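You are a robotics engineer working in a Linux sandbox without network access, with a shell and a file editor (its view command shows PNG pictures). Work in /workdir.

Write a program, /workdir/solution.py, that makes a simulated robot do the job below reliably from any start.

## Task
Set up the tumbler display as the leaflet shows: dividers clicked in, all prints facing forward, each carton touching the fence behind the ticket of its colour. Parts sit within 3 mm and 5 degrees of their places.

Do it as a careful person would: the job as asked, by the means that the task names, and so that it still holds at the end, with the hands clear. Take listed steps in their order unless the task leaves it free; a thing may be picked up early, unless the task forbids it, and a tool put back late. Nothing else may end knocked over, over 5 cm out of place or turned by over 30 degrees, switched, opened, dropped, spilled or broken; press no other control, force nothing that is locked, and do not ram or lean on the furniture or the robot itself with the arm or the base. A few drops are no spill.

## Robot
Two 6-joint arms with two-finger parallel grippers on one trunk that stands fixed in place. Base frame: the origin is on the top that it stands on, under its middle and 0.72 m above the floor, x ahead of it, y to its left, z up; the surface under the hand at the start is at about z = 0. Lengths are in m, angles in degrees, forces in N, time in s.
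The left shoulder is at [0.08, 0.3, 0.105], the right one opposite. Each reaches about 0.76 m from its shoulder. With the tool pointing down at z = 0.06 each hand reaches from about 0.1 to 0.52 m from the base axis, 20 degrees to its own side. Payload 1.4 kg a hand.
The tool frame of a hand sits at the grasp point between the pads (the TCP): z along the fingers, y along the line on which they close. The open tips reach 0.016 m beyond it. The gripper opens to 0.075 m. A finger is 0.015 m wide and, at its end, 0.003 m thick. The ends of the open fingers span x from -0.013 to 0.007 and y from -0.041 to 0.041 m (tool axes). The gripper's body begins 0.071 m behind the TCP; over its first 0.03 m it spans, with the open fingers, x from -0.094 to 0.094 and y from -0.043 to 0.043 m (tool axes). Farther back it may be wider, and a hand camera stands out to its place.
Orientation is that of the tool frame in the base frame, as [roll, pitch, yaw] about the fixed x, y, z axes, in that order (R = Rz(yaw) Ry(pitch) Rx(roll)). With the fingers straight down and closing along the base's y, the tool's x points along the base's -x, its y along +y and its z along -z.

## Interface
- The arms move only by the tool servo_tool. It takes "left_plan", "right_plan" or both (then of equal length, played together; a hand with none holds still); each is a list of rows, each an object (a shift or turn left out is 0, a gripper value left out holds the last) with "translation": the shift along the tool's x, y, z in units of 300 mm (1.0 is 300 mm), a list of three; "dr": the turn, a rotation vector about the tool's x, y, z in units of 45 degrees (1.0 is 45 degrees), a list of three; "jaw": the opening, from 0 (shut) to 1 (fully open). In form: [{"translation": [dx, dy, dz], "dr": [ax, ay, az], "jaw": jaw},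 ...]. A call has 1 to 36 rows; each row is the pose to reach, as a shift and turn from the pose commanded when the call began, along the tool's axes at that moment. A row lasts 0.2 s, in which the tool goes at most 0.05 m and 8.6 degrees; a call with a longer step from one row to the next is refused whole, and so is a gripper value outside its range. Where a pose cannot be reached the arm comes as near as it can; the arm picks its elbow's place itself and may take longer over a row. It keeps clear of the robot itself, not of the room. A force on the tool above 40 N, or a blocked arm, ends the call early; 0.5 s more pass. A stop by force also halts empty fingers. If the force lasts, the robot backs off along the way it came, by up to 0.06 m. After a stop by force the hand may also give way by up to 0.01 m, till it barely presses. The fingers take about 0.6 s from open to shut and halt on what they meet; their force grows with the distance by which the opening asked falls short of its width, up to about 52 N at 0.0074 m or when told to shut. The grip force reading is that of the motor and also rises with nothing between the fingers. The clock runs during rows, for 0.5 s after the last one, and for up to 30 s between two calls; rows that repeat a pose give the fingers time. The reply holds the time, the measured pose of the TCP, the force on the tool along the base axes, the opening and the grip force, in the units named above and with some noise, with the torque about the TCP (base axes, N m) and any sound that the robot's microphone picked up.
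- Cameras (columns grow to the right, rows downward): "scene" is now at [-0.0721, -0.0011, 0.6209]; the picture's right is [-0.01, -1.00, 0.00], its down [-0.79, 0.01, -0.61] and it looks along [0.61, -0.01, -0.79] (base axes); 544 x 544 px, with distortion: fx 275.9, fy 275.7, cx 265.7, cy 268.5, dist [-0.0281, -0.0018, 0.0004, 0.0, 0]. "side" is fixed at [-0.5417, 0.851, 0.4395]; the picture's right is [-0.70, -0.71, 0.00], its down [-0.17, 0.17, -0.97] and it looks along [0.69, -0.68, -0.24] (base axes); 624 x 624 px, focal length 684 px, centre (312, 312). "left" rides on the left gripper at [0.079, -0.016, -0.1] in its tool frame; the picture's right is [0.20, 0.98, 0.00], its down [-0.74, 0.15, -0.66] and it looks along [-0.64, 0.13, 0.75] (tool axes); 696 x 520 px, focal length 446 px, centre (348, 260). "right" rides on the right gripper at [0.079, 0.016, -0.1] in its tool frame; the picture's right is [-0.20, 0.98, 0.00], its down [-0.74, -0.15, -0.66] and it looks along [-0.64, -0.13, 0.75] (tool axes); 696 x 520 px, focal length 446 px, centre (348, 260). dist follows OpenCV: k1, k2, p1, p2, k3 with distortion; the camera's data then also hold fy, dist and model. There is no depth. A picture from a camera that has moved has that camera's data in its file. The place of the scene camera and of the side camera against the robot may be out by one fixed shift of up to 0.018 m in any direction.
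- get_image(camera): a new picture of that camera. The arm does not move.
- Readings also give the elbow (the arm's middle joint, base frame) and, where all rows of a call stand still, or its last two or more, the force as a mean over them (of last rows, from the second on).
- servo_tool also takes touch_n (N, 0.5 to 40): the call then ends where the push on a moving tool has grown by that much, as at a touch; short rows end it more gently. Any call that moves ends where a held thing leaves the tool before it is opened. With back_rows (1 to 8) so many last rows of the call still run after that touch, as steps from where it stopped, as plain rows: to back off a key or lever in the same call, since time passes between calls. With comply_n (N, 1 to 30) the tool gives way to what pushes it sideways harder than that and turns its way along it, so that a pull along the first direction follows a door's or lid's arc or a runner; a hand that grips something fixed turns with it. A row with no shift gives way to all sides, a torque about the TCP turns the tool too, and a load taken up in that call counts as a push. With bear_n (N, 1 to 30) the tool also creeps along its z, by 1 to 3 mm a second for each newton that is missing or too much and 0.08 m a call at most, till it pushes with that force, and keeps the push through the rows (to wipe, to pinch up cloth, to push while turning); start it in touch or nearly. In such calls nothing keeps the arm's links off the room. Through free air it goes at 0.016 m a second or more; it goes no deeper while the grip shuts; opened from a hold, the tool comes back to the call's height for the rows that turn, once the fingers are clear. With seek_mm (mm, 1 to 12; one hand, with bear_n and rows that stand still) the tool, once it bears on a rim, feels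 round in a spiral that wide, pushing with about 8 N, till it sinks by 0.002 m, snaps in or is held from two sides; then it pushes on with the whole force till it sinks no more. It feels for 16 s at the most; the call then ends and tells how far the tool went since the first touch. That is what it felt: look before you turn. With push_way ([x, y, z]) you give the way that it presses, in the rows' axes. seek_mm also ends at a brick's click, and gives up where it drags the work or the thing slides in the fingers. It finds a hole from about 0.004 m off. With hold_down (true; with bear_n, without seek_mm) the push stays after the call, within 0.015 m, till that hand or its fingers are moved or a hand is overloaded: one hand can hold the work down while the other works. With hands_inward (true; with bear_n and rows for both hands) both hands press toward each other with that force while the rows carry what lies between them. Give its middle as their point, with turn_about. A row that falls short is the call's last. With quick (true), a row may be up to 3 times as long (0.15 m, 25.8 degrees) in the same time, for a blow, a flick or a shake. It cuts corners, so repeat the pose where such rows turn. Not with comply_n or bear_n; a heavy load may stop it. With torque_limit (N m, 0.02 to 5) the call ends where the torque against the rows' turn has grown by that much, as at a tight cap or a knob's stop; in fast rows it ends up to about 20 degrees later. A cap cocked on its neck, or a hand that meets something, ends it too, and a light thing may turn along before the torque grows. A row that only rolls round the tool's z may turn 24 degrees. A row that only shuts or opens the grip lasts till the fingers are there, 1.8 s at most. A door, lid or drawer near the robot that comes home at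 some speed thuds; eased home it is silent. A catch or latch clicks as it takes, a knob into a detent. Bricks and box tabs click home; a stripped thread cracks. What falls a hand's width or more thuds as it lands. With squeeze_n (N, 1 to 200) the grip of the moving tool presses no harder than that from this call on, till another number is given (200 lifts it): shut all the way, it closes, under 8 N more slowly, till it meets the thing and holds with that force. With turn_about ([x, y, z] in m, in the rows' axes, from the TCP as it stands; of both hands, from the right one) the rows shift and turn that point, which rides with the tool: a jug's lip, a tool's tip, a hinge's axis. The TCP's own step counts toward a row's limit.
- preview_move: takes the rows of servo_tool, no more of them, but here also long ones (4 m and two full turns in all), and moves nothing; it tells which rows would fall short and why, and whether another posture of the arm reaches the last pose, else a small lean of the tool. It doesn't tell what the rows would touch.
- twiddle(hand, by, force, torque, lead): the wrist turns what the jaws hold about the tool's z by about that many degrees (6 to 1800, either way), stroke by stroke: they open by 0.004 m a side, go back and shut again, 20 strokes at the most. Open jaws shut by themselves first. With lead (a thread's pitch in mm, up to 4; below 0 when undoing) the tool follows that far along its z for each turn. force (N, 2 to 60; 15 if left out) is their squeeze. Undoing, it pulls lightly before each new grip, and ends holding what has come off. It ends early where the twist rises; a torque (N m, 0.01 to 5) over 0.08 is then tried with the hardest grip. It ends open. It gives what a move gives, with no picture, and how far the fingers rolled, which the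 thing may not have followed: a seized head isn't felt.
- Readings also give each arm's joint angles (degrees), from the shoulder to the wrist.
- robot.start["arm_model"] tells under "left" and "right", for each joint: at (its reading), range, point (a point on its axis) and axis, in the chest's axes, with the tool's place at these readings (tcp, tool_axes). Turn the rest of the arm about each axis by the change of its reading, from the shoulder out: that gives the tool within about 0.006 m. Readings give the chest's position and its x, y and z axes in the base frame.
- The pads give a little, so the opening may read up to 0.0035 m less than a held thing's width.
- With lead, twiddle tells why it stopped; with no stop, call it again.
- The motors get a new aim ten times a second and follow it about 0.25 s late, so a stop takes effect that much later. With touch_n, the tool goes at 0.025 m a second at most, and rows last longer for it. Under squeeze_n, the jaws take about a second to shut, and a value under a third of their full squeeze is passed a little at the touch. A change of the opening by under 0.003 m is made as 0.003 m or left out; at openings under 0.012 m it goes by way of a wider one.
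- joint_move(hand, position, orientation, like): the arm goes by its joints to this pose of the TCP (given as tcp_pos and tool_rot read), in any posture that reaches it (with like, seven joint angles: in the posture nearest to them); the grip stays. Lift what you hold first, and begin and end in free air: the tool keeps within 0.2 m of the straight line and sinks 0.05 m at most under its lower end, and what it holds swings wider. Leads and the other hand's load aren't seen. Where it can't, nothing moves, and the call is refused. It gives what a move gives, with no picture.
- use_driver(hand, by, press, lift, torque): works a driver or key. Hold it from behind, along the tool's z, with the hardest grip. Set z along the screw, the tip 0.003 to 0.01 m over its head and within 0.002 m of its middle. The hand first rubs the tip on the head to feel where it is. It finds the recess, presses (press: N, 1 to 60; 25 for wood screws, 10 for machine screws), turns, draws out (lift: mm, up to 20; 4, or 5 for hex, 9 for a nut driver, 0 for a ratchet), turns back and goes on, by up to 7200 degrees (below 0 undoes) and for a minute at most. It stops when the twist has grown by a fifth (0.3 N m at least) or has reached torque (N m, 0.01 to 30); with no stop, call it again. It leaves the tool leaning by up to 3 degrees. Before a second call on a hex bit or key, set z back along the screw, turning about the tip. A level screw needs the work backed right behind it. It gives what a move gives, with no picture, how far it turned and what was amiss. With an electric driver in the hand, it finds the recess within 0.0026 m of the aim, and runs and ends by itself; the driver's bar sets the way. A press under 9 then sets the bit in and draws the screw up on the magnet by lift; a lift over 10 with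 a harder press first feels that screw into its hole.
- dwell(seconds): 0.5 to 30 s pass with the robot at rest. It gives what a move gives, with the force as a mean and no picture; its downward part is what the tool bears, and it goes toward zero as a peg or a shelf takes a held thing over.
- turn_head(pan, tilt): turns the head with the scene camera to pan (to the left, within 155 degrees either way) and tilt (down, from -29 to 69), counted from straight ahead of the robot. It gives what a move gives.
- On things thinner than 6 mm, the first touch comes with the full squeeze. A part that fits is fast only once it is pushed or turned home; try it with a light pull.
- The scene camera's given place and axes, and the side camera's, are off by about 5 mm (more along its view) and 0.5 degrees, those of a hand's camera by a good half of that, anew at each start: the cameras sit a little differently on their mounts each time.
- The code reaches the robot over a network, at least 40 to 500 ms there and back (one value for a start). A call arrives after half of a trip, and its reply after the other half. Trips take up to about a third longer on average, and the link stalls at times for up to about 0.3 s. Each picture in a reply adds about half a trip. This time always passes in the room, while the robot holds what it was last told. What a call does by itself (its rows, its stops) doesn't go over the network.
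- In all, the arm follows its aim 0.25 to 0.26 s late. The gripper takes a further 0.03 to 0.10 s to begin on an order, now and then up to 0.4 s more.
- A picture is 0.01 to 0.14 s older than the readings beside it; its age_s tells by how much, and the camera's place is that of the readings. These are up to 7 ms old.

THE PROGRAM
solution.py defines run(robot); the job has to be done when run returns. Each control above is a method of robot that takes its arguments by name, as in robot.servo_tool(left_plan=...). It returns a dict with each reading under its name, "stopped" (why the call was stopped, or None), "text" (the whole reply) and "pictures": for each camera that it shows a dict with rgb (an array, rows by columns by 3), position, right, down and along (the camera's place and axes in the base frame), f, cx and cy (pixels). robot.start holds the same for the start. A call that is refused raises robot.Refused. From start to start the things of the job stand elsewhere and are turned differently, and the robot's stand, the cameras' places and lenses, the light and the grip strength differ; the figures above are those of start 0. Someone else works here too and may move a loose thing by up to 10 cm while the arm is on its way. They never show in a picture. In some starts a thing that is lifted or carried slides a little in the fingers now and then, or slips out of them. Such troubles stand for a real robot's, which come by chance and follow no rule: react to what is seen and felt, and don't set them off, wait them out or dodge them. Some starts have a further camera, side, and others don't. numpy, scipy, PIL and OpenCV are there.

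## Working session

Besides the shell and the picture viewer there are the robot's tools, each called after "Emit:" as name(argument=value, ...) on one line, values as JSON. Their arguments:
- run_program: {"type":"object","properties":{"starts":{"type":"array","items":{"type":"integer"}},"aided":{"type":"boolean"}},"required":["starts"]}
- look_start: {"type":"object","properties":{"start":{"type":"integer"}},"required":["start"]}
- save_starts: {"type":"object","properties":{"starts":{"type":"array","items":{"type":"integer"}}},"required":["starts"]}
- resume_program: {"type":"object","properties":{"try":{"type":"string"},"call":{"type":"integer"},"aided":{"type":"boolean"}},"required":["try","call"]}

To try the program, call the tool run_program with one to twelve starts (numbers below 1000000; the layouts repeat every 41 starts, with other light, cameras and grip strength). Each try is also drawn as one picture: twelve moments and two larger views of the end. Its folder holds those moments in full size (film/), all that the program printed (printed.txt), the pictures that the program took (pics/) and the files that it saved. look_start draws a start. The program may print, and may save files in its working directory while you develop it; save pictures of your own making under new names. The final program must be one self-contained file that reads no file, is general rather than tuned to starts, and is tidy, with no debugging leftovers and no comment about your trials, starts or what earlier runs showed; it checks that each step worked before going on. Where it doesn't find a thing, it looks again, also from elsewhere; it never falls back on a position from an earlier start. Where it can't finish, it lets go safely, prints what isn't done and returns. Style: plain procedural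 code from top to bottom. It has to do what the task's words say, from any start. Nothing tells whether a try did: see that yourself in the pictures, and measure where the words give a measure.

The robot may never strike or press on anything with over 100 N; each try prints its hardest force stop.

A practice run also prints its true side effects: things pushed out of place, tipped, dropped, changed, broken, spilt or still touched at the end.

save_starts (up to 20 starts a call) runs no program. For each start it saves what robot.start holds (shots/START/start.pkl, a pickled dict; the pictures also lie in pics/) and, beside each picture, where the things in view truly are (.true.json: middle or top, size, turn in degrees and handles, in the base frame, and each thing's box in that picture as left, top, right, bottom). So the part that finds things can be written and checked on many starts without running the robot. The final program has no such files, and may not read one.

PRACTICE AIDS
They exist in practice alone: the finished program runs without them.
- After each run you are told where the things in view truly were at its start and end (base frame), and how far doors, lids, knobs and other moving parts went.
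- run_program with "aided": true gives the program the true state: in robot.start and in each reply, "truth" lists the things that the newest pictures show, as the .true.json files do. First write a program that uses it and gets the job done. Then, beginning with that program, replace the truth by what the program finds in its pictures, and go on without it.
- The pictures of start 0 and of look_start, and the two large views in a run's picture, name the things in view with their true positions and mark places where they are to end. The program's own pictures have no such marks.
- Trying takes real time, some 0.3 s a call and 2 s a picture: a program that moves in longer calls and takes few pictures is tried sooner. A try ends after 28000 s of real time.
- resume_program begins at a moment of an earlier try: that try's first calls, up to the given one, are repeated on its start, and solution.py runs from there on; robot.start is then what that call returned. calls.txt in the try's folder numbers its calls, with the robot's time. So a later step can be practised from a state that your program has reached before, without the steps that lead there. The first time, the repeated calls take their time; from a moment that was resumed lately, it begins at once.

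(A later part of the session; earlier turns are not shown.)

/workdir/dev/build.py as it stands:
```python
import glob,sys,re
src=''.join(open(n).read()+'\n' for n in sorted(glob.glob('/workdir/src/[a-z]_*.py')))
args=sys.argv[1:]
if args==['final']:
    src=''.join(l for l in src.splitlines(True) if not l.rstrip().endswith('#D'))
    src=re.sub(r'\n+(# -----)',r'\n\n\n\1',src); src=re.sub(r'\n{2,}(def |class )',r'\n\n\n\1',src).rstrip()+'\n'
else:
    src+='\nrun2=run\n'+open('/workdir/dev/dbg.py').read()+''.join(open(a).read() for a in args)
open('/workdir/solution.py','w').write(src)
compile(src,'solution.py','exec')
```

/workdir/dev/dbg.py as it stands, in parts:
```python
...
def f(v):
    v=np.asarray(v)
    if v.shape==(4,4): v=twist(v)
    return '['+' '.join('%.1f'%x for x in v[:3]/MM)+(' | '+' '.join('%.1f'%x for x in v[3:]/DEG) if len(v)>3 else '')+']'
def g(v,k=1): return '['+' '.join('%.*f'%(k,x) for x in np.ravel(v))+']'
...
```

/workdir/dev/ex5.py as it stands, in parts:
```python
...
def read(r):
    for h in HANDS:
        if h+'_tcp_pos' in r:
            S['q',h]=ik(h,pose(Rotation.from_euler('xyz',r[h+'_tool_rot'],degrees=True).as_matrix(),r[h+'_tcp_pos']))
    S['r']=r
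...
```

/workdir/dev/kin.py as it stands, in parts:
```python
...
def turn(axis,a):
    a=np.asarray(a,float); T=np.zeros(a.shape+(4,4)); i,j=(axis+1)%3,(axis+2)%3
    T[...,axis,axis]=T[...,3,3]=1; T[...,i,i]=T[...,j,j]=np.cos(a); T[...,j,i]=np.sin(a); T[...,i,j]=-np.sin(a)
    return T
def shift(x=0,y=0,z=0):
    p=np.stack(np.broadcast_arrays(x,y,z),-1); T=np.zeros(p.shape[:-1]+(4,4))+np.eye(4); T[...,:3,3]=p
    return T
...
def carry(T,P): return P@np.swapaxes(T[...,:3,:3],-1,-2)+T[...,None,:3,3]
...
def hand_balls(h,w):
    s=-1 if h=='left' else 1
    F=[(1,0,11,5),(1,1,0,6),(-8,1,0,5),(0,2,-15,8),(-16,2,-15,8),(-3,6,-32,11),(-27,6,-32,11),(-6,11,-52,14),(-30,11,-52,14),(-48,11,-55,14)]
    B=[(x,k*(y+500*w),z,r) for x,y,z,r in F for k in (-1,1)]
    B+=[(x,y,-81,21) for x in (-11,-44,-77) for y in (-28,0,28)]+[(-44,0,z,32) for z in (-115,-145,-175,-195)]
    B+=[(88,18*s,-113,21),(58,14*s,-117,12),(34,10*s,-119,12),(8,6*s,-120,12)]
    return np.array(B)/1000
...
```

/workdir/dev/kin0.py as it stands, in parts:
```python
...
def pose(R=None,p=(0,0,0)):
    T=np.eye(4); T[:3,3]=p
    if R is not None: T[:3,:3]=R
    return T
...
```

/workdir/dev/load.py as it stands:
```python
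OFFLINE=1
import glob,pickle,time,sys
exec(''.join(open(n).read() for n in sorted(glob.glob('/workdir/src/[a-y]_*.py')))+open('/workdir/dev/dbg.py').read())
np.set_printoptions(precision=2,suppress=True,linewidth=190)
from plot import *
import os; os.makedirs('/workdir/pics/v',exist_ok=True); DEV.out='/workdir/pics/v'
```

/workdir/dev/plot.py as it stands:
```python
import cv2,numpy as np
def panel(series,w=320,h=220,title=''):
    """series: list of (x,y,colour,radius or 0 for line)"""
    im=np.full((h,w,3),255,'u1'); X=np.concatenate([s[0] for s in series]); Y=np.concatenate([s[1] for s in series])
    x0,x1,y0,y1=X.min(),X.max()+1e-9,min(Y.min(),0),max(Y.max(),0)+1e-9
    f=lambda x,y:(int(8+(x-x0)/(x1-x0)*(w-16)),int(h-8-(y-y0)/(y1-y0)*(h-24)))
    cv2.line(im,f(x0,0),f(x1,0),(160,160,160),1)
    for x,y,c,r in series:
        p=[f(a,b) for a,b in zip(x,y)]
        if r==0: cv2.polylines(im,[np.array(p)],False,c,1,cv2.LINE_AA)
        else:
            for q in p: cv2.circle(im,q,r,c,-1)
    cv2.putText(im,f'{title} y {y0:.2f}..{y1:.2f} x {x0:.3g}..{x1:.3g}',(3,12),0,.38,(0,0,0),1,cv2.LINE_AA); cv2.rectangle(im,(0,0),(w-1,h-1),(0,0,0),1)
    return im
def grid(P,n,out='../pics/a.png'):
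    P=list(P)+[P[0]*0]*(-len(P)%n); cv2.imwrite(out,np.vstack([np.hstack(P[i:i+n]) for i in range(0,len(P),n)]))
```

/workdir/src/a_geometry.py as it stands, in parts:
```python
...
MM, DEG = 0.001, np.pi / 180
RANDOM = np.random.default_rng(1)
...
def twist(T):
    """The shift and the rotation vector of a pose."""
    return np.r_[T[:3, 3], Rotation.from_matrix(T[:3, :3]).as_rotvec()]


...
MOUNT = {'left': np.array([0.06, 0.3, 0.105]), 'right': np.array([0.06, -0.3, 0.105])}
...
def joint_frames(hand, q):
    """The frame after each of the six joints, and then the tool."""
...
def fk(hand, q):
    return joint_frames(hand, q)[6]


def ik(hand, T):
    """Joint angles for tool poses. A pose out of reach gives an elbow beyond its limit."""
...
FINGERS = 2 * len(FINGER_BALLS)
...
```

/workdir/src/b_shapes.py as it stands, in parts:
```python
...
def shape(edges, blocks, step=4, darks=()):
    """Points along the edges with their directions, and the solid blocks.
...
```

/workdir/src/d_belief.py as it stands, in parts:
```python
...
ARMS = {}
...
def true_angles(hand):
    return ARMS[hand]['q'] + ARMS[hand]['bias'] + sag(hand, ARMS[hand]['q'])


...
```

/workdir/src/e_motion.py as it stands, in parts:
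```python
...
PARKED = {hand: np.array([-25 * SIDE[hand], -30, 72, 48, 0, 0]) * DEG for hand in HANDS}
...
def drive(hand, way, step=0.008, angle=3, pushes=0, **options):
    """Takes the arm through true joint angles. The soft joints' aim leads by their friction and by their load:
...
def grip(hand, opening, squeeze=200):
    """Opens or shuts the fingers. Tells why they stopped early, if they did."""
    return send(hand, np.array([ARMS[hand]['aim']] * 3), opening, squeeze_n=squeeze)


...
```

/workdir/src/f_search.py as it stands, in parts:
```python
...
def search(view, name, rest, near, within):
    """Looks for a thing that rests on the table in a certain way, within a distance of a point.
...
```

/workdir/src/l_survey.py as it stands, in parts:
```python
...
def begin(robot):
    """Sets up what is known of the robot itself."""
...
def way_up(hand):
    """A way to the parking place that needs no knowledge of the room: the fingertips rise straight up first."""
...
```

View /workdir/pics/a.png

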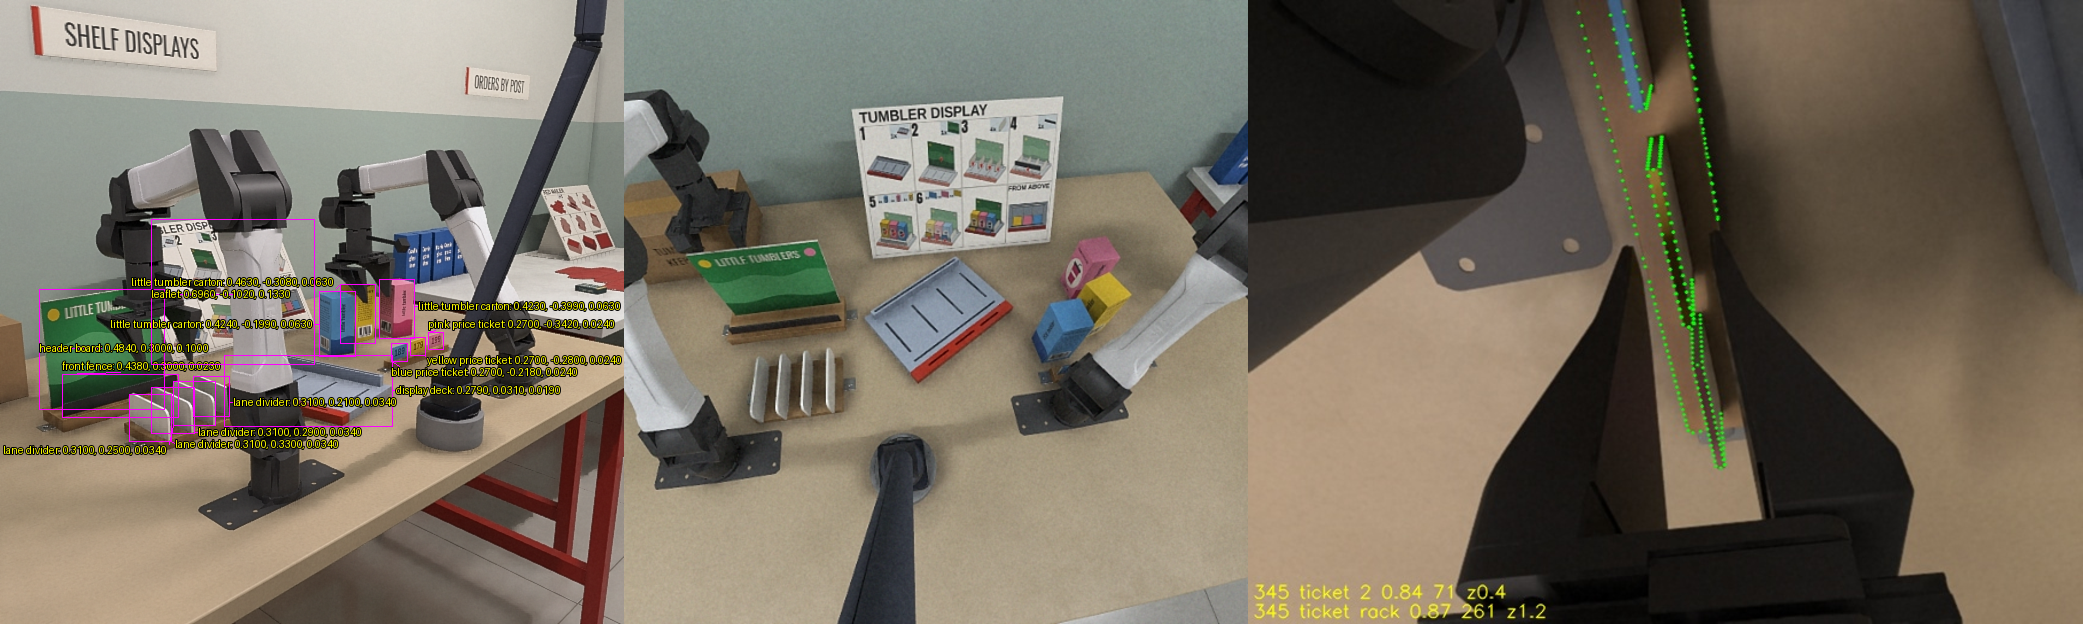

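```bash
cd /workdir/dev; cat > an82.py <<'E'
from load import *
from scipy.optimize import nnls
def hull_d(p,V):
    A=np.vstack([(V-p).T/0.1,np.ones(len(V))*30]); w,_=nnls(A,np.r_[0,0,0,30.]); return norm(w@V/w.sum()-p)
def hull(top,r=.036):
    a=np.arange(16)*np.pi/8
    return np.vstack([[(x,y,0.003) for x in (-.036,.036) for y in (-.1,.1)],np.c_[r*np.cos(a),r*np.sin(a),0*a+top]])
H=[hull(0.004),hull(0.02),hull(0.06)]
for run in sorted(glob.glob('/workdir/runs/*/log.pkl')):
    if int(run.split('/')[-2][:3])<33: continue
    try: L=pickle.load(open(run,'rb'))
    except Exception as e: continue
    for i,e in enumerate(L):
        if e[0]!='move' or len(e)<7: continue
        hand,aims,rep=e[1],e[2],e[6]
        if not isinstance(aims,np.ndarray) or aims.ndim!=2 or aims.shape[1]!=6: continue
        R=Rotation.from_euler('xyz',rep[hand+'_tool_rot'],degrees=True).as_matrix()
        T=pose(R,rep[hand+'_tcp_pos']); w=rep[hand+'_gripper_width']
        body="robot's body" in rep['text']
        p=T[:3,3]-MOUNT[hand]*(1,1,0)
        if not body and not (p[0]<0.1 and abs(p[1])<0.18 and p[2]<0.09): continue
        b=hand_balls(hand,w)[:FINGERS]
        c=carry(T,b[:,:3])-MOUNT[hand]*(1,1,0)
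        ds=[np.array([hull_d(x,V) for x in c])-b[:,3] for V in H]
        print(run.split('/')[-2],i,hand,'BODY' if body else 'ok  ','tcp',f(p),'w %.0f'%(w/MM),'lean %.2f'%T[1,2],' '.join('%.1f/%d'%(d.min()/MM,d.argmin()//2) for d in ds))
E
python3 an82.py | tail -120
```

```text
055_start3009 734 right ok   tcp [77.2 136.8 49.4] w 18 lean 0.35 54.8/0 54.8/0 54.8/0
055_start3009 735 right ok   tcp [77.2 136.7 49.4] w 21 lean 0.35 53.3/0 53.3/0 53.3/0
055_start3009 736 right ok   tcp [77.5 136.9 50.4] w 17 lean 0.35 56.1/0 56.1/0 56.1/0
055_start3009 737 right ok   tcp [77.6 136.8 50.3] w 20 lean 0.35 54.6/0 54.6/0 54.6/0
055_start3009 738 right ok   tcp [77.6 136.7 50.3] w 16 lean 0.35 56.5/0 56.5/0 56.5/0
055_start3009 739 right ok   tcp [77.7 136.7 50.3] w 19 lean 0.35 55.1/0 55.1/0 55.1/0
055_start3009 740 right ok   tcp [77.7 136.7 50.3] w 15 lean 0.35 57.0/0 57.0/0 57.0/0
055_start3009 741 right ok   tcp [77.7 136.7 50.3] w 18 lean 0.35 55.6/0 55.6/0 55.6/0
055_start3009 742 right ok   tcp [77.7 136.7 50.3] w 14 lean 0.35 57.5/0 57.5/0 57.5/0
055_start3009 743 right ok   tcp [77.7 136.7 50.3] w 17 lean 0.35 56.0/0 56.0/0 56.0/0
055_start3009 744 right ok   tcp [77.7 136.7 50.3] w 13 lean 0.35 58.0/0 58.0/0 58.0/0
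055_start3009 745 right ok   tcp [77.7 136.7 50.3] w 16 lean 0.35 56.5/0 56.5/0 56.5/0
055_start3009 746 right ok   tcp [77.7 136.7 50.3] w 12 lean 0.35 58.4/0 58.4/0 58.4/0
055_start3009 747 right ok   tcp [77.7 136.7 50.3] w 15 lean 0.35 57.0/0 57.0/0 57.0/0
055_start3009 748 right ok   tcp [77.7 136.7 50.3] w 11 lean 0.35 58.9/0 58.9/0 58.9/0
055_start3009 749 right ok   tcp [77.7 136.7 50.3] w 14 lean 0.35 57.5/0 57.5/0 57.5/0
055_start3009 750 right ok   tcp [77.7 136.7 50.3] w 10 lean 0.35 59.4/0 59.4/0 59.4/0
055_start3009 751 right ok   tcp [77.7 136.7 50.3] w 20 lean 0.35 54.6/0 54.6/0 54.6/0
055_start3009 752 right ok   tcp [77.7 136.7 50.3] w 20 lean 0.35 54.6/0 54.6/0 54.6/0
055_start3009 753 right ok   tcp [78.0 140.0 79.1] w 20 lean 0.35 76.2/0 76.2/0 76.1/0
055_start3009 758 right ok   tcp [70.3 -137.8 75.6] w 20 lean 0.02 70.7/0 70.7/0 70.5/0
055_start3009 759 right ok   tcp [59.7 -138.0 56.6] w 20 lean 0.02 53.1/0 53.1/0 53.1/0
055_start3009 760 right ok   tcp [60.5 -137.7 40.0] w 20 lean 0.02 42.2/0 42.2/0 42.2/0
055_start3009 761 right ok   tcp [60.5 -137.6 39.2] w 2 lean 0.02 45.0/0 45.0/0 45.0/0
055_start3009 762 right ok   tcp [60.5 -135.1 72.4] w 2 lean 0.03 66.4/0 66.4/0 66.2/0
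055_start3009 827 right ok   tcp [65.8 -74.4 66.2] w 10 lean 0.52 54.5/0 48.9/0 33.1/0
055_start3009 828 right ok   tcp [60.8 -64.8 44.9] w 10 lean 0.53 33.2/0 27.3/0 16.3/0
055_start3009 829 right ok   tcp [59.7 -49.9 44.0] w 10 lean 0.53 31.7/0 24.0/0 13.5/0
055_start3009 830 right ok   tcp [60.6 -43.4 44.0] w 10 lean 0.53 32.1/0 23.8/0 14.3/1
055_start3009 831 right ok   tcp [61.0 -43.4 44.2] w 2 lean 0.53 34.6/0 26.9/0 18.3/1
055_start3009 832 right ok   tcp [60.5 -42.4 78.2] w 2 lean 0.53 64.7/0 53.6/0 27.4/0
056_start2999 106 left ok   tcp [68.8 -158.9 78.2] w 22 lean -0.03 85.2/0 85.2/0 85.2/0
056_start2999 107 left ok   tcp [83.4 -160.3 62.2] w 22 lean -0.04 82.8/1 82.8/1 82.8/1
056_start2999 108 left ok   tcp [98.8 -159.2 43.4] w 22 lean -0.03 79.4/3 79.4/3 79.4/3
056_start2999 109 left ok   tcp [98.4 -159.2 42.9] w 3 lean -0.03 84.0/6 84.0/6 84.0/6
056_start2999 110 left ok   tcp [97.8 -158.4 76.6] w 3 lean -0.03 104.2/1 104.2/1 104.2/1
056_start2999 709 right ok   tcp [56.9 -89.9 77.8] w 20 lean 0.13 60.1/0 56.5/0 41.0/0
056_start2999 710 right ok   tcp [56.9 -87.3 58.9] w 20 lean 0.13 41.5/0 38.1/0 25.5/0
056_start2999 711 right BODY tcp [57.0 -85.7 51.1] w 20 lean 0.13 33.9/0 30.4/0 19.4/0
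056_start2999 712 right ok   tcp [57.9 -85.5 51.1] w 35 lean 0.13 32.8/0 28.7/0 15.9/0
056_start2999 713 right ok   tcp [58.6 -89.7 86.8] w 35 lean 0.13 68.4/0 64.1/0 45.7/0
056_start2999 717 right ok   tcp [55.6 -95.3 71.7] w 20 lean 0.26 54.3/0 51.5/0 38.4/0
056_start2999 718 right BODY tcp [55.8 -89.8 59.4] w 20 lean 0.26 42.2/0 38.9/0 26.3/0
056_start2999 719 right ok   tcp [56.1 -90.1 59.2] w 35 lean 0.26 41.3/0 37.4/0 23.6/0
056_start2999 720 right ok   tcp [57.2 -94.2 77.0] w 35 lean 0.25 59.1/0 55.6/0 39.8/0
056_start2999 724 right ok   tcp [56.4 -84.3 77.7] w 20 lean 0.14 59.8/0 55.2/0 37.8/0
056_start2999 725 right ok   tcp [57.1 -80.8 58.6] w 20 lean 0.14 41.2/0 36.7/0 22.4/0
056_start2999 726 right BODY tcp [57.0 -80.8 58.7] w 20 lean 0.14 41.3/0 36.7/0 22.4/0
056_start2999 727 right ok   tcp [57.8 -80.8 57.5] w 35 lean 0.13 39.1/0 33.9/0 18.2/0
056_start2999 732 right ok   tcp [56.5 -99.5 74.9] w 20 lean 0.27 57.6/0 55.5/0 43.4/0
056_start2999 733 right ok   tcp [56.3 -94.8 56.1] w 20 lean 0.27 39.1/0 36.8/0 26.6/0
056_start2999 734 right BODY tcp [56.0 -92.0 43.9] w 20 lean 0.27 27.3/0 24.8/0 16.4/0
056_start2999 735 right ok   tcp [56.0 -91.3 43.7] w 35 lean 0.27 25.9/0 22.6/0 12.3/0
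056_start2999 736 right ok   tcp [56.4 -101.4 78.4] w 35 lean 0.26 60.7/0 58.4/0 44.7/0
056_start2999 740 right ok   tcp [56.7 -95.6 76.0] w 20 lean 0.13 58.3/0 55.8/0 42.7/0
056_start2999 741 right ok   tcp [56.8 -93.4 58.9] w 20 lean 0.14 41.6/0 39.1/0 28.5/0
056_start2999 742 right BODY tcp [57.1 -91.0 44.1] w 20 lean 0.14 27.4/0 25.0/0 17.0/0
056_start2999 743 right ok   tcp [57.1 -91.2 44.1] w 35 lean 0.14 25.9/0 23.0/0 13.3/0
056_start2999 744 right ok   tcp [57.5 -96.8 78.9] w 35 lean 0.14 60.7/0 57.9/0 43.2/0
056_start2999 748 right ok   tcp [56.3 -88.3 71.3] w 20 lean 0.26 53.9/0 50.0/0 34.7/0
056_start2999 749 right BODY tcp [56.2 -87.4 70.7] w 20 lean 0.26 53.3/0 49.2/0 33.7/0
056_start2999 750 right ok   tcp [56.1 -87.2 70.6] w 35 lean 0.26 52.6/0 47.8/0 30.7/0
056_start2999 755 right ok   tcp [57.0 -87.1 77.2] w 20 lean -0.00 59.1/0 55.4/0 39.7/0
056_start2999 756 right ok   tcp [57.1 -87.1 59.5] w 20 lean -0.00 41.8/0 38.6/0 26.4/0
056_start2999 757 right BODY tcp [57.2 -86.3 57.4] w 20 lean -0.00 39.8/0 36.5/0 24.6/0
056_start2999 758 right ok   tcp [57.7 -86.4 57.4] w 35 lean -0.00 38.6/0 34.8/0 21.5/0
056_start2999 763 right ok   tcp [56.0 -89.5 76.7] w 20 lean 0.13 58.7/0 55.0/0 39.6/0
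056_start2999 764 right ok   tcp [57.3 -87.0 60.8] w 20 lean 0.13 43.4/0 39.9/0 27.0/0
056_start2999 765 right BODY tcp [57.1 -86.8 59.1] w 20 lean 0.13 41.7/0 38.2/0 25.6/0
056_start2999 766 right ok   tcp [56.9 -87.1 59.1] w 35 lean 0.13 40.7/0 36.6/0 22.5/0
056_start3009 171 left ok   tcp [85.5 -173.4 77.9] w 22 lean 0.05 100.1/0 100.1/0 100.1/0
056_start3009 172 left ok   tcp [95.5 -174.2 57.0] w 22 lean 0.05 95.1/0 95.1/0 95.1/0
056_start3009 215 left ok   tcp [84.8 -131.9 76.1] w 22 lean 0.06 80.5/0 80.5/0 78.8/0
056_start3009 216 left ok   tcp [97.0 -135.7 55.4] w 22 lean 0.04 76.9/0 76.9/0 76.8/0
056_start3009 254 left ok   tcp [83.4 -96.5 77.4] w 22 lean 0.04 77.0/0 75.3/0 65.1/0
056_start3009 255 left ok   tcp [93.8 -95.8 54.8] w 22 lean 0.05 69.3/0 68.3/0 61.7/1
056_start3009 762 right ok   tcp [59.0 -79.1 77.4] w 20 lean 0.15 60.0/0 54.8/0 36.2/0
056_start3009 763 right ok   tcp [60.2 -76.3 60.9] w 20 lean 0.17 44.2/0 39.1/0 24.0/0
056_start3009 764 right BODY tcp [59.8 -74.4 48.9] w 20 lean 0.17 32.7/0 27.7/0 15.2/0
056_start3009 765 right ok   tcp [62.6 -74.5 48.7] w 35 lean 0.17 31.2/0 25.9/0 12.1/0
056_start3009 766 right ok   tcp [63.8 -80.2 86.1] w 35 lean 0.17 68.2/0 62.6/0 42.2/0
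056_start3009 770 right ok   tcp [59.0 -85.5 77.7] w 20 lean 0.17 60.3/0 56.2/0 39.6/0
056_start3009 771 right ok   tcp [58.8 -83.7 60.7] w 20 lean 0.17 43.8/0 39.8/0 26.2/0
056_start3009 772 right BODY tcp [59.3 -81.3 47.8] w 20 lean 0.17 31.6/0 27.7/0 16.9/0
056_start3009 773 right ok   tcp [60.8 -81.4 47.8] w 35 lean 0.17 30.1/0 25.8/0 13.3/0
056_start3009 774 right ok   tcp [60.4 -85.8 83.9] w 35 lean 0.17 65.8/0 61.0/0 42.4/0
056_start3009 778 right ok   tcp [60.2 -74.1 80.7] w 20 lean 0.18 63.5/0 57.4/0 36.6/0
056_start3009 779 right ok   tcp [58.1 -71.3 62.0] w 20 lean 0.18 44.8/0 38.6/0 21.3/0
056_start3009 780 right BODY tcp [58.2 -71.2 60.8] w 20 lean 0.17 43.6/0 37.5/0 20.5/0
056_start3009 781 right ok   tcp [61.2 -71.4 60.9] w 35 lean 0.18 42.9/0 36.5/0 18.0/0
056_start3009 786 right ok   tcp [58.2 -78.9 79.6] w 20 lean 0.16 62.1/0 56.7/0 37.3/0
056_start3009 787 right ok   tcp [59.6 -75.8 62.0] w 20 lean 0.17 45.2/0 39.9/0 24.1/0
056_start3009 788 right BODY tcp [59.2 -75.2 52.5] w 20 lean 0.17 36.0/0 30.9/0 17.4/0
056_start3009 789 right ok   tcp [61.9 -74.7 52.7] w 35 lean 0.17 35.1/0 29.6/0 14.5/0
056_start3009 794 right ok   tcp [59.4 -87.3 79.2] w 20 lean 0.18 62.0/0 58.1/0 41.8/0
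056_start3009 795 right ok   tcp [59.2 -83.5 61.1] w 20 lean 0.17 44.3/0 40.3/0 26.6/0
056_start3009 796 right BODY tcp [59.2 -80.8 47.6] w 20 lean 0.17 31.4/0 27.4/0 16.4/0
056_start3009 797 right ok   tcp [61.3 -80.9 46.9] w 35 lean 0.17 29.3/0 25.0/0 12.8/0
056_start3009 798 right ok   tcp [61.0 -85.3 82.0] w 35 lean 0.17 63.9/0 59.1/0 40.8/0
056_start3009 802 right ok   tcp [60.5 -81.7 75.5] w 20 lean 0.29 58.9/0 54.0/0 36.4/0
056_start3009 803 right ok   tcp [59.2 -80.0 59.2] w 20 lean 0.30 42.8/0 38.0/0 23.5/0
056_start3009 804 right BODY tcp [58.8 -76.5 49.0] w 20 lean 0.30 32.9/0 28.0/0 15.1/0
056_start3009 805 right ok   tcp [62.3 -77.3 48.9] w 35 lean 0.30 31.7/0 26.6/0 12.9/0
056_start3009 806 right ok   tcp [61.8 -88.9 85.7] w 35 lean 0.30 68.0/0 63.6/0 45.4/0
056_start3009 810 right ok   tcp [59.1 -88.3 75.6] w 20 lean 0.28 58.7/0 54.9/0 39.1/0
056_start3009 811 right ok   tcp [59.9 -82.7 59.8] w 20 lean 0.29 43.6/0 39.2/0 25.5/0
056_start3009 812 right ok   tcp [60.4 -79.5 42.2] w 20 lean 0.29 27.2/0 23.2/0 13.5/0
056_start3009 813 right ok   tcp [60.5 -79.1 41.9] w 2 lean 0.29 31.6/0 28.4/0 21.1/0
056_start3009 814 right ok   tcp [60.0 -80.0 76.6] w 2 lean 0.30 62.1/0 57.2/0 40.9/0
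056_start3009 900 right ok   tcp [67.9 -142.8 78.4] w 20 lean 0.01 74.8/0 74.8/0 74.7/0
056_start3009 901 right ok   tcp [59.6 -138.0 60.5] w 20 lean 0.02 56.0/0 56.0/0 56.0/0
056_start3009 902 right ok   tcp [59.8 -138.0 41.0] w 20 lean 0.02 42.8/0 42.8/0 42.8/0
056_start3009 903 right ok   tcp [60.2 -137.6 40.7] w 2 lean 0.02 45.6/0 45.6/0 45.6/0
056_start3009 904 right ok   tcp [60.9 -137.7 75.6] w 2 lean 0.02 70.4/0 70.4/0 70.2/0
056_start3009 967 right ok   tcp [62.9 -82.8 69.4] w 10 lean 0.51 56.2/0 51.6/0 36.8/0
056_start3009 968 right ok   tcp [58.6 -65.3 43.6] w 10 lean 0.52 30.9/0 25.0/0 13.9/0
056_start3009 969 right ok   tcp [60.0 -51.9 43.3] w 10 lean 0.53 31.3/0 23.9/0 13.8/0
056_start3009 970 right ok   tcp [61.1 -45.0 43.3] w 10 lean 0.52 31.8/0 23.8/0 14.8/1
056_start3009 971 right ok   tcp [60.9 -44.8 43.3] w 2 lean 0.52 33.9/0 26.5/0 18.3/1
056_start3009 972 right ok   tcp [61.0 -44.8 77.4] w 2 lean 0.52 64.2/0 53.5/0 28.4/0
```

```bash
cd /workdir/dev; grep -n "def begin" -A25 ../src/l_survey.py | head -70; cat > exp8.py <<'E'

def run2(robot):
    begin(robot)
    hand='right'
    def P(x,y,z,lean): return shift(0.06+x*MM,-0.3+y*MM,z*MM)@turn(0,lean*DEG)@turn(2,-np.pi/2)@turn(1,np.pi)
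    drive(hand, way_up(hand), 0.025, 7)
    q0=true_angles(hand); q1=PARKED[hand].copy(); q1[0]=-60*DEG
    q2=ik(hand,P(75,-140,110,15)); print(g(q2/DEG))
    drive(hand,np.vstack([np.linspace(q0,PARKED[hand],30),np.linspace(PARKED[hand],q1,30),np.linspace(q1,q2,30)]),0.025,7)
    out=[]
    for w in (0.02,0.009):
        grip(hand,w)
        A=fk(hand,ARMS[hand]['aim']); print(f(A),f(fk(hand,ARMS[hand]['q'])))
        for lean in (0,15,30):
            for y in (-45,-60,-75,-90,-105,-120):
                line=[]
                for x in (48,52,56,60,64):
                    G=P(x,y,38,lean)
                    rows=[twist(inv(A)@T) for T in (shift(0.01,-0.02)@G@shift(z=-0.05),G@shift(z=-0.045),G)]
                    r=robot.preview_move(right_plan=[{'translation':list(v[:3]/0.3),'dr':list(v[3:]/(45*DEG))} for v in rows])
                    out.append((w,lean,x,y,r['text']))
                    line.append(','.join(a+('B' if 'body' in b else 'J')+c for a,b,c in re.findall(r'row (\d): (.*?)short by ([\d.]+)',r['text'])) or 'ok')
                print(w,lean,y,' | '.join(line))
    print(out[0][-1]); pickle.dump(out,open('prev.pkl','wb'))
E
python3 build.py exp8.py
```

```text
10:def begin(robot):
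11-    """Sets up what is known of the robot itself."""
12-    WORLD['robot'] = robot
13-    for hand in HANDS:
14-        ARMS[hand] = dict(bias=np.zeros(6), slot=new_slot(), lead=np.zeros(6), trim=np.zeros(6), heard='', away=None,
15-                          K=make_view(robot.start['pictures'][hand])['K'])
16-        WORLD['errors'][ARMS[hand]['slot'], ARMS[hand]['slot']] = np.diag(JOINT_ERRORS ** 2)
17-        set_thing(hand + ' base', None, shift(*MOUNT[hand]), [0] * 6)
18-        set_thing(hand + ' camera', hand, camera_mount(hand), (3, 3, 3, 0.3, 0.3, 0.3))
19-        set_thing(hand + ' fingers', hand, np.eye(4), [0] * 6, shape=finger_shape(hand, OPENING))
20-    set_thing('mast', None, np.eye(4), (9, 9, 9, 0, 0, 0))
21-    set_thing('head', 'mast', make_view(robot.start['pictures']['scene'])['T'], [0] * 6)
22-    set_thing('scene camera', 'head', np.eye(4), (3, 3, 5, 0.5, 0.5, 0.5))
23-    read(robot.start)
24-    for arm in ARMS.values():
25-        arm['aim'] = arm['seen'] = arm['q']
26-
27-
28-def way_up(hand):
29-    """A way to the parking place that needs no knowledge of the room: the fingertips rise straight up first."""
30-    start = pose_of(hand)
31-    heights, tilts = np.meshgrid(np.linspace(0, 0.24 - start[2, 3], 30), np.arange(60) * DEG, indexing='ij')
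32-    q = ik(hand, shift(z=heights) @ start @ turn(1, -tilts))
33-    way = q[np.arange(30), (np.minimum(slack(q), 3) - tilts).argmax(1)]
34-    way = np.vstack([true_angles(hand), way[slack(way) > 0]])
35-    return np.vstack([way, np.linspace(way[-1], PARKED[hand], 60)[1:]])
```

Emit:
run_program(starts=[0], aided=true)

```text
start 0: the program ran to its end; ended at 40 s after 185 calls; force stops 0; side effects: none; picture: runs/057_start0/film.png
truly, at the start (base frame, m): display deck middle [0.279, 0.031, 0.019], turned -168.0 degrees; front fence middle [0.438, 0.3, 0.023], turned -90.0 degrees; header board middle [0.484, 0.3, 0.1], turned -90.0 degrees; little tumbler carton middle [0.463, -0.308, 0.063], turned 82.0 degrees; yellow price ticket middle [0.27, -0.28, 0.024], turned -90.0 degrees; little tumbler carton middle [0.423, -0.399, 0.063], turned -14.0 degrees; pink price ticket middle [0.27, -0.342, 0.024], turned -90.0 degrees; little tumbler carton middle [0.424, -0.199, 0.063], turned -18.0 degrees; blue price ticket middle [0.27, -0.218, 0.024], turned -90.0 degrees; lane divider middle [0.31, 0.33, 0.034], turned -90.0 degrees; lane divider middle [0.31, 0.29, 0.034], turned -90.0 degrees; lane divider middle [0.31, 0.25, 0.034], turned -90.0 degrees; lane divider middle [0.31, 0.21, 0.034], turned -90.0 degrees; leaflet middle [0.696, -0.102, 0.133], turned -87.0 degrees
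truly, at the end (base frame, m): display deck middle [0.279, 0.031, 0.019], turned -168.0 degrees; front fence middle [0.438, 0.3, 0.023], turned -90.0 degrees; header board middle [0.484, 0.3, 0.1], turned -90.0 degrees; little tumbler carton middle [0.463, -0.308, 0.063], turned 82.0 degrees; yellow price ticket middle [0.27, -0.28, 0.024], turned -90.0 degrees; little tumbler carton middle [0.423, -0.399, 0.063], turned -14.0 degrees; pink price ticket middle [0.27, -0.342, 0.024], turned -90.0 degrees; little tumbler carton middle [0.424, -0.199, 0.063], turned -18.0 degrees; blue price ticket middle [0.27, -0.218, 0.024], turned -90.0 degrees; lane divider middle [0.31, 0.33, 0.034], turned -90.0 degrees; lane divider middle [0.31, 0.29, 0.034], turned -90.0 degrees; lane divider middle [0.31, 0.25, 0.034], turned -90.0 degrees; lane divider middle [0.31, 0.21, 0.034], turned -90.0 degrees
```

```bash
cd /workdir; cut -c1-220 runs/057_start0/out.txt | head -60
```

```text
[-71.6 -2.9 115.3 81.9 -4.7 17.8]
[136.2 -442.5 112.4 | -120.0 -119.4 -15.6] [136.4 -443.2 111.8 | -119.8 -119.6 -15.3]
0.02 0 -45 2B0.024 | 2B0.022 | 2B0.019 | 2B0.017 | 2B0.015
0.02 0 -60 2B0.012 | 2B0.009 | 2B0.007 | 2B0.006 | 2B0.003
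0.02 0 -75 3B0.038 | 3B0.038 | 3B0.035 | 3B0.013 | ok
0.02 0 -90 3B0.038 | 3B0.038 | 3B0.015 | ok | ok
0.02 0 -105 3B0.006 | ok | ok | ok | ok
0.02 0 -120 ok | ok | ok | ok | ok
0.02 15 -45 2B0.008 | 2B0.006 | 2B0.005 | 3B0.042 | 3B0.039
0.02 15 -60 3B0.04 | 3B0.04 | 3B0.038 | 3B0.014 | ok
0.02 15 -75 3B0.04 | 3B0.039 | 3B0.032 | 3B0.013 | ok
0.02 15 -90 3B0.037 | 3B0.03 | 3B0.009 | ok | ok
0.02 15 -105 ok | ok | ok | ok | ok
0.02 15 -120 ok | ok | ok | ok | ok
0.02 30 -45 3B0.045 | 3B0.044 | 3B0.042 | 3B0.022 | 3B0.011
0.02 30 -60 3B0.045 | 3B0.044 | 3B0.039 | 3B0.015 | ok
0.02 30 -75 3B0.042 | 3B0.039 | 3B0.026 | 3B0.006 | ok
0.02 30 -90 3B0.035 | 3B0.021 | ok | ok | ok
0.02 30 -105 ok | ok | ok | ok | ok
0.02 30 -120 ok | ok | ok | ok | ok
[136.2 -442.5 112.4 | -120.0 -119.4 -15.6] [136.9 -442.7 111.7 | -119.8 -119.5 -15.2]
0.009 0 -45 2B0.021 | 2B0.018 | 2B0.017 | 2B0.014 | 2B0.01
0.009 0 -60 2B0.009 | 2B0.006 | 2B0.005 | 3B0.045 | 3B0.041
0.009 0 -75 3B0.038 | 3B0.024 | 3B0.006 | ok | ok
0.009 0 -90 3B0.03 | 3B0.006 | ok | ok | ok
0.009 0 -105 ok | ok | ok | ok | ok
0.009 0 -120 ok | ok | ok | ok | ok
0.009 15 -45 2B0.005 | 2B0.003 | 3B0.043 | 3B0.035 | 3B0.024
0.009 15 -60 3B0.04 | 3B0.026 | 3B0.007 | ok | ok
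0.009 15 -75 3B0.037 | 3B0.022 | 3B0.006 | ok | ok
0.009 15 -90 3B0.019 | 3B0.004 | ok | ok | ok
0.009 15 -105 ok | ok | ok | ok | ok
0.009 15 -120 ok | ok | ok | ok | ok
0.009 30 -45 3B0.044 | 3B0.035 | 3B0.017 | 3B0.006 | ok
0.009 30 -60 3B0.043 | 3B0.026 | 3B0.008 | ok | ok
0.009 30 -75 3B0.036 | 3B0.015 | ok | ok | ok
0.009 30 -90 3B0.01 | ok | ok | ok | ok
0.009 30 -105 ok | ok | ok | ok | ok
0.009 30 -120 ok | ok | ok | ok | ok
right hand would fall short: row 2, 3 (row 2: the arm would meet the robot's body; short by 0.024 m and 0.0 degrees; no clear posture reaches the last pose from here)
END display deck [0.0 0.0 19.0] tilt 0 yaw 0
END front fence [-211.5 -230.1 23.0] tilt 0 yaw 78
END header board [-256.4 -220.5 100.0] tilt 1 yaw 78
END little tumbler carton [-109.5 369.8 63.0] tilt 0 yaw -110
END yellow price ticket [73.5 302.3 24.0] tilt 0 yaw 78
END little tumbler carton [-51.5 450.5 63.0] tilt 0 yaw 154
END pink price ticket [86.4 363.0 24.0] tilt 0 yaw 78
END little tumbler carton [-94.0 255.1 63.0] tilt 0 yaw 150
END blue price ticket [60.6 241.7 24.0] tilt 0 yaw 78
END lane divider [-92.5 -286.0 34.0] tilt 0 yaw 168
END lane divider [-84.2 -246.9 34.0] tilt 0 yaw 168
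END lane divider [-75.9 -207.8 34.0] tilt 0 yaw 168
END lane divider [-67.5 -168.6 34.0] tilt 0 yaw 168
```

```bash
cd /workdir/dev; cat > an83.py <<'E'
from load import *
from scipy.optimize import least_squares
out=pickle.load(open('/workdir/runs/057_start0/prev.pkl','rb'))
hand='right'
def P(x,y,z,lean): return shift(0.06+x*MM,-0.3+y*MM,z*MM)@turn(0,lean*DEG)@turn(2,-np.pi/2)@turn(1,np.pi)
C=[];Rr=[];B=[];info=[];C1=[]
for w,lean,x,y,t in out:
    m=re.search(r'row (\d): (.*?)short by ([\d.]+)',t)
    if m and m[1]!='3': continue
    T=P(x,y,38,lean)@shift(z=-float(m[3]) if m else 0)
    q=ik(hand,T); F=joint_frames(hand,q); b=hand_balls(hand,w)[:FINGERS]
    C.append(carry(inv(F[0])@T,b[:,:3])/MM); C1.append(carry(inv(F[1])@T,b[:,:3])/MM); Rr.append(b[:,3]/MM); B.append(bool(m)); info.append((w,lean,x,y,T[2,3]))
C,C1,Rr,B=map(np.array,(C,C1,Rr,B))
def sd(d): return norm(np.maximum(d,0),axis=-1)+np.minimum(d.max(-1),0)
def cyl(p): return (sd(np.stack([np.hypot(C[...,0]-20,C[...,2])-p[0],np.abs(C[...,1])-p[1]],-1))-Rr)
def boxm(p): return (sd(np.abs(C-(20,0,0))-(p[0],p[1],p[2]))-Rr)
def box1(p): return (sd(np.abs(C1)-(p[0],p[1],p[2]))-Rr)
def both(p): return np.minimum(boxm(p),norm(C[...,:2],axis=-1)-Rr-p[3])
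def bothc(p): return np.minimum(cyl(p),norm(C[...,:2],axis=-1)-Rr-p[2])
for m,p0 in ((cyl,[45,45]),(boxm,[45,45,45]),(box1,[45,45,45]),(both,[45,45,45,58]),(bothc,[45,45,58])):
  best=None
  for k in range(8):
    def res(p):
        d=m(p).min(-1); return np.where(B,d,np.minimum(d,0))
    r=least_squares(res,p0+RANDOM.normal(0,10,len(p0)))
    if best is None or r.cost<best.cost: best=r
  d=m(best.x); print(m.__name__,g(best.x),'rms',best.fun[B].std(),'max',np.abs(best.fun).max(),np.bincount(d.argmin(-1)[B]//2))
for i in np.where(B)[0]: print(info[i][:4],'z%.0f'%(info[i][4]/MM),[g(C[i,k],0) for k in (12,13,18,19)])
E
python3 an83.py
```

```text
cyl [65.2 32.0] rms 12.217840273053286 max 27.630094127971944 [ 0 12  0 17  0  0 22  0  0 13]
boxm [122.9 -12.4 97.1] rms 1.2001993066339374 max 4.027652682396685 [ 0  0  0  0  0  0  5  2  0 27 23  7]
box1 [67.9 40.2 20.1] rms 10.645837280065045 max 22.08972231494853 [ 0  4  0 11  0  0 17  0  0 32]
both [61.9 15.0 91.4 53.5] rms 8.56375925414554 max 19.883075351545163 [18  6  0 11  0  0  9  0  0 20]
bothc [119.1 -12.2 42.9] rms 1.2381554716177 max 3.8883923381916006 [ 0  0  0  0  0  0  5  2  0 29 22  6]
(0.02, 0, 48, -75) z76 ['[84 0 3]', '[96 30 3]', '[85 -5 23]', '[101 34 23]']
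(0.02, 0, 52, -75) z76 ['[86 2 3]', '[99 31 3]', '[87 -4 23]', '[103 34 23]']
(0.02, 0, 56, -75) z73 ['[88 3 0]', '[101 32 0]', '[88 -3 20]', '[106 35 20]']
(0.02, 0, 60, -75) z51 ['[89 4 -22]', '[104 33 -22]', '[90 -2 -2]', '[109 36 -2]']
(0.02, 0, 48, -90) z76 ['[98 -1 3]', '[109 29 3]', '[99 -7 23]', '[114 33 23]']
(0.02, 0, 52, -90) z76 ['[100 -0 3]', '[111 30 3]', '[101 -6 23]', '[116 33 23]']
(0.02, 0, 56, -90) z53 ['[101 1 -20]', '[114 31 -20]', '[102 -5 0]', '[118 34 0]']
(0.02, 0, 48, -105) z44 ['[113 -3 -29]', '[122 28 -29]', '[114 -8 -9]', '[127 32 -9]']
(0.02, 15, 60, -45) z79 ['[79 14 4]', '[91 44 4]', '[84 7 22]', '[101 45 22]']
(0.02, 15, 64, -45) z76 ['[80 16 1]', '[93 45 1]', '[85 8 19]', '[103 47 19]']
(0.02, 15, 48, -60) z77 ['[87 7 2]', '[97 37 2]', '[94 -1 20]', '[106 40 20]']
(0.02, 15, 52, -60) z77 ['[89 8 2]', '[99 39 2]', '[95 1 20]', '[108 41 20]']
(0.02, 15, 56, -60) z75 ['[90 10 -0]', '[101 40 -0]', '[96 3 18]', '[110 42 18]']
(0.02, 15, 60, -60) z52 ['[86 13 -23]', '[98 43 -23]', '[91 5 -5]', '[107 44 -5]']
(0.02, 15, 48, -75) z77 ['[102 5 2]', '[110 35 2]', '[108 -2 20]', '[119 38 20]']
(0.02, 15, 52, -75) z76 ['[103 6 1]', '[112 37 1]', '[109 -1 19]', '[121 39 19]']
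(0.02, 15, 56, -75) z69 ['[102 8 -6]', '[112 39 -6]', '[108 1 13]', '[122 41 13]']
(0.02, 15, 60, -75) z51 ['[99 11 -24]', '[110 41 -24]', '[105 3 -6]', '[120 42 -6]']
(0.02, 15, 48, -90) z74 ['[115 3 -1]', '[123 34 -1]', '[122 -4 17]', '[132 37 17]']
(0.02, 15, 52, -90) z67 ['[115 5 -8]', '[123 36 -8]', '[121 -2 11]', '[133 38 11]']
(0.02, 15, 56, -90) z47 ['[111 7 -28]', '[120 38 -28]', '[117 -0 -10]', '[130 40 -10]']
(0.02, 30, 48, -45) z77 ['[91 10 -2]', '[99 41 -2]', '[102 2 14]', '[113 43 14]']
(0.02, 30, 52, -45) z76 ['[92 12 -3]', '[101 43 -3]', '[103 4 13]', '[114 44 13]']
(0.02, 30, 56, -45) z74 ['[93 14 -4]', '[102 45 -4]', '[103 6 11]', '[115 46 11]']
(0.02, 30, 60, -45) z57 ['[85 18 -22]', '[95 48 -22]', '[95 9 -6]', '[109 49 -6]']
(0.02, 30, 64, -45) z48 ['[82 21 -31]', '[93 51 -31]', '[92 12 -15]', '[106 51 -15]']
(0.02, 30, 48, -60) z77 ['[106 8 -2]', '[113 39 -2]', '[117 0 14]', '[127 41 14]']
(0.02, 30, 52, -60) z76 ['[106 10 -3]', '[114 41 -3]', '[117 2 13]', '[128 43 13]']
(0.02, 30, 56, -60) z72 ['[105 12 -7]', '[114 43 -7]', '[116 4 9]', '[127 44 9]']
(0.02, 30, 60, -60) z51 ['[95 16 -28]', '[105 46 -28]', '[106 7 -12]', '[119 47 -12]']
(0.02, 30, 48, -75) z74 ['[119 6 -4]', '[126 38 -4]', '[130 -1 11]', '[139 40 11]']
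(0.02, 30, 52, -75) z72 ['[118 8 -7]', '[126 40 -7]', '[129 1 9]', '[139 41 9]']
(0.02, 30, 56, -75) z61 ['[113 11 -18]', '[122 42 -18]', '[124 3 -2]', '[135 44 -2]']
(0.02, 30, 60, -75) z43 ['[105 14 -36]', '[114 45 -36]', '[116 6 -20]', '[128 46 -20]']
(0.02, 30, 48, -90) z68 ['[130 5 -10]', '[137 37 -10]', '[141 -2 5]', '[150 39 5]']
(0.02, 30, 52, -90) z56 ['[124 8 -23]', '[131 39 -23]', '[135 0 -7]', '[145 41 -7]']
(0.009, 0, 60, -60) z83 ['[79 11 10]', '[90 30 10]', '[79 6 30]', '[95 32 30]']
(0.009, 0, 64, -60) z79 ['[82 13 6]', '[93 30 6]', '[82 7 26]', '[98 33 26]']
(0.009, 0, 48, -75) z76 ['[86 6 3]', '[94 25 3]', '[87 -0 23]', '[99 29 23]']
(0.009, 0, 52, -75) z62 ['[88 7 -11]', '[96 26 -11]', '[89 1 9]', '[101 29 9]']
(0.009, 0, 56, -75) z44 ['[90 8 -29]', '[99 27 -29]', '[91 2 -9]', '[104 30 -9]']
(0.009, 0, 48, -90) z68 ['[100 4 -5]', '[107 24 -5]', '[101 -2 15]', '[112 27 15]']
(0.009, 0, 52, -90) z44 ['[102 5 -29]', '[109 25 -29]', '[103 -1 -9]', '[114 28 -9]']
(0.009, 15, 56, -45) z80 ['[79 18 5]', '[87 37 5]', '[85 10 23]', '[96 39 23]']
(0.009, 15, 60, -45) z72 ['[79 20 -3]', '[88 39 -3]', '[85 12 15]', '[97 40 15]']
(0.009, 15, 64, -45) z61 ['[79 22 -14]', '[88 41 -14]', '[84 14 5]', '[98 42 5]']
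(0.009, 15, 48, -60) z77 ['[89 12 2]', '[95 32 2]', '[95 5 20]', '[104 34 20]']
(0.009, 15, 52, -60) z63 ['[87 14 -12]', '[94 34 -12]', '[93 7 7]', '[103 36 7]']
(0.009, 15, 56, -60) z45 ['[84 17 -30]', '[92 36 -30]', '[90 9 -12]', '[101 38 -12]']
(0.009, 15, 48, -75) z74 ['[102 10 -1]', '[108 30 -1]', '[109 3 17]', '[117 33 17]']
(0.009, 15, 52, -75) z59 ['[100 12 -16]', '[106 32 -16]', '[106 5 3]', '[116 35 3]']
(0.009, 15, 56, -75) z44 ['[98 14 -31]', '[105 34 -31]', '[104 7 -13]', '[114 36 -13]']
(0.009, 15, 48, -90) z56 ['[112 9 -19]', '[118 29 -19]', '[119 2 0]', '[127 32 0]']
(0.009, 15, 52, -90) z42 ['[110 11 -33]', '[116 31 -33]', '[116 4 -14]', '[125 34 -14]']
(0.009, 30, 48, -45) z76 ['[92 15 -3]', '[97 36 -3]', '[103 7 13]', '[111 37 13]']
(0.009, 30, 52, -45) z68 ['[89 18 -10]', '[95 38 -10]', '[100 10 5]', '[109 39 5]']
(0.009, 30, 56, -45) z53 ['[83 21 -26]', '[89 41 -26]', '[93 13 -10]', '[102 42 -10]']
(0.009, 30, 60, -45) z43 ['[79 24 -36]', '[86 44 -36]', '[90 15 -20]', '[100 45 -20]']
(0.009, 30, 48, -60) z75 ['[106 13 -4]', '[111 34 -4]', '[117 6 12]', '[124 36 12]']
(0.009, 30, 52, -60) z61 ['[99 16 -18]', '[105 37 -18]', '[110 8 -2]', '[118 38 -2]']
(0.009, 30, 56, -60) z45 ['[92 20 -34]', '[98 40 -34]', '[103 11 -18]', '[112 41 -18]']
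(0.009, 30, 48, -75) z69 ['[117 12 -10]', '[122 33 -10]', '[128 5 6]', '[135 35 6]']
(0.009, 30, 52, -75) z51 ['[108 15 -28]', '[113 36 -28]', '[119 7 -12]', '[127 37 -12]']
(0.009, 30, 48, -90) z47 ['[119 12 -32]', '[124 32 -32]', '[130 4 -16]', '[137 35 -16]']
```

```bash
cd /workdir/dev; python3 - <<'E'
s=open('an83.py').read()
s=s.replace("C1.append(carry(inv(F[1])@T,b[:,:3])/MM)","C1.append((carry(T,b[:,:3])-MOUNT[hand]*(1,1,0))/MM)")
s=s.replace("for m,p0 in ((cyl,[45,45]),(boxm,[45,45,45]),(box1,[45,45,45]),(both,[45,45,45,58]),(bothc,[45,45,58])):","def box2(p): return box1(p)-p[3]\nfor m,p0 in ((box1,[40,100,80]),(box2,[36,100,70,10])):")
s=s.replace("for i in np.where(B)[0]: print","for i in []: print")
open('an84.py','w').write(s)
E
python3 an84.py
```

```text
box1 [37.0 91.3 74.0] rms 4.270016932415581 max 16.02620082144761 [ 9 24  3  7  4  0 11  4  0  0  2]
box2 [-175.0 7.8 8.3 230.4] rms 3.219182314890727 max 11.85934791611632 [57  0  0  0  0  0  6  0  0  1]
```

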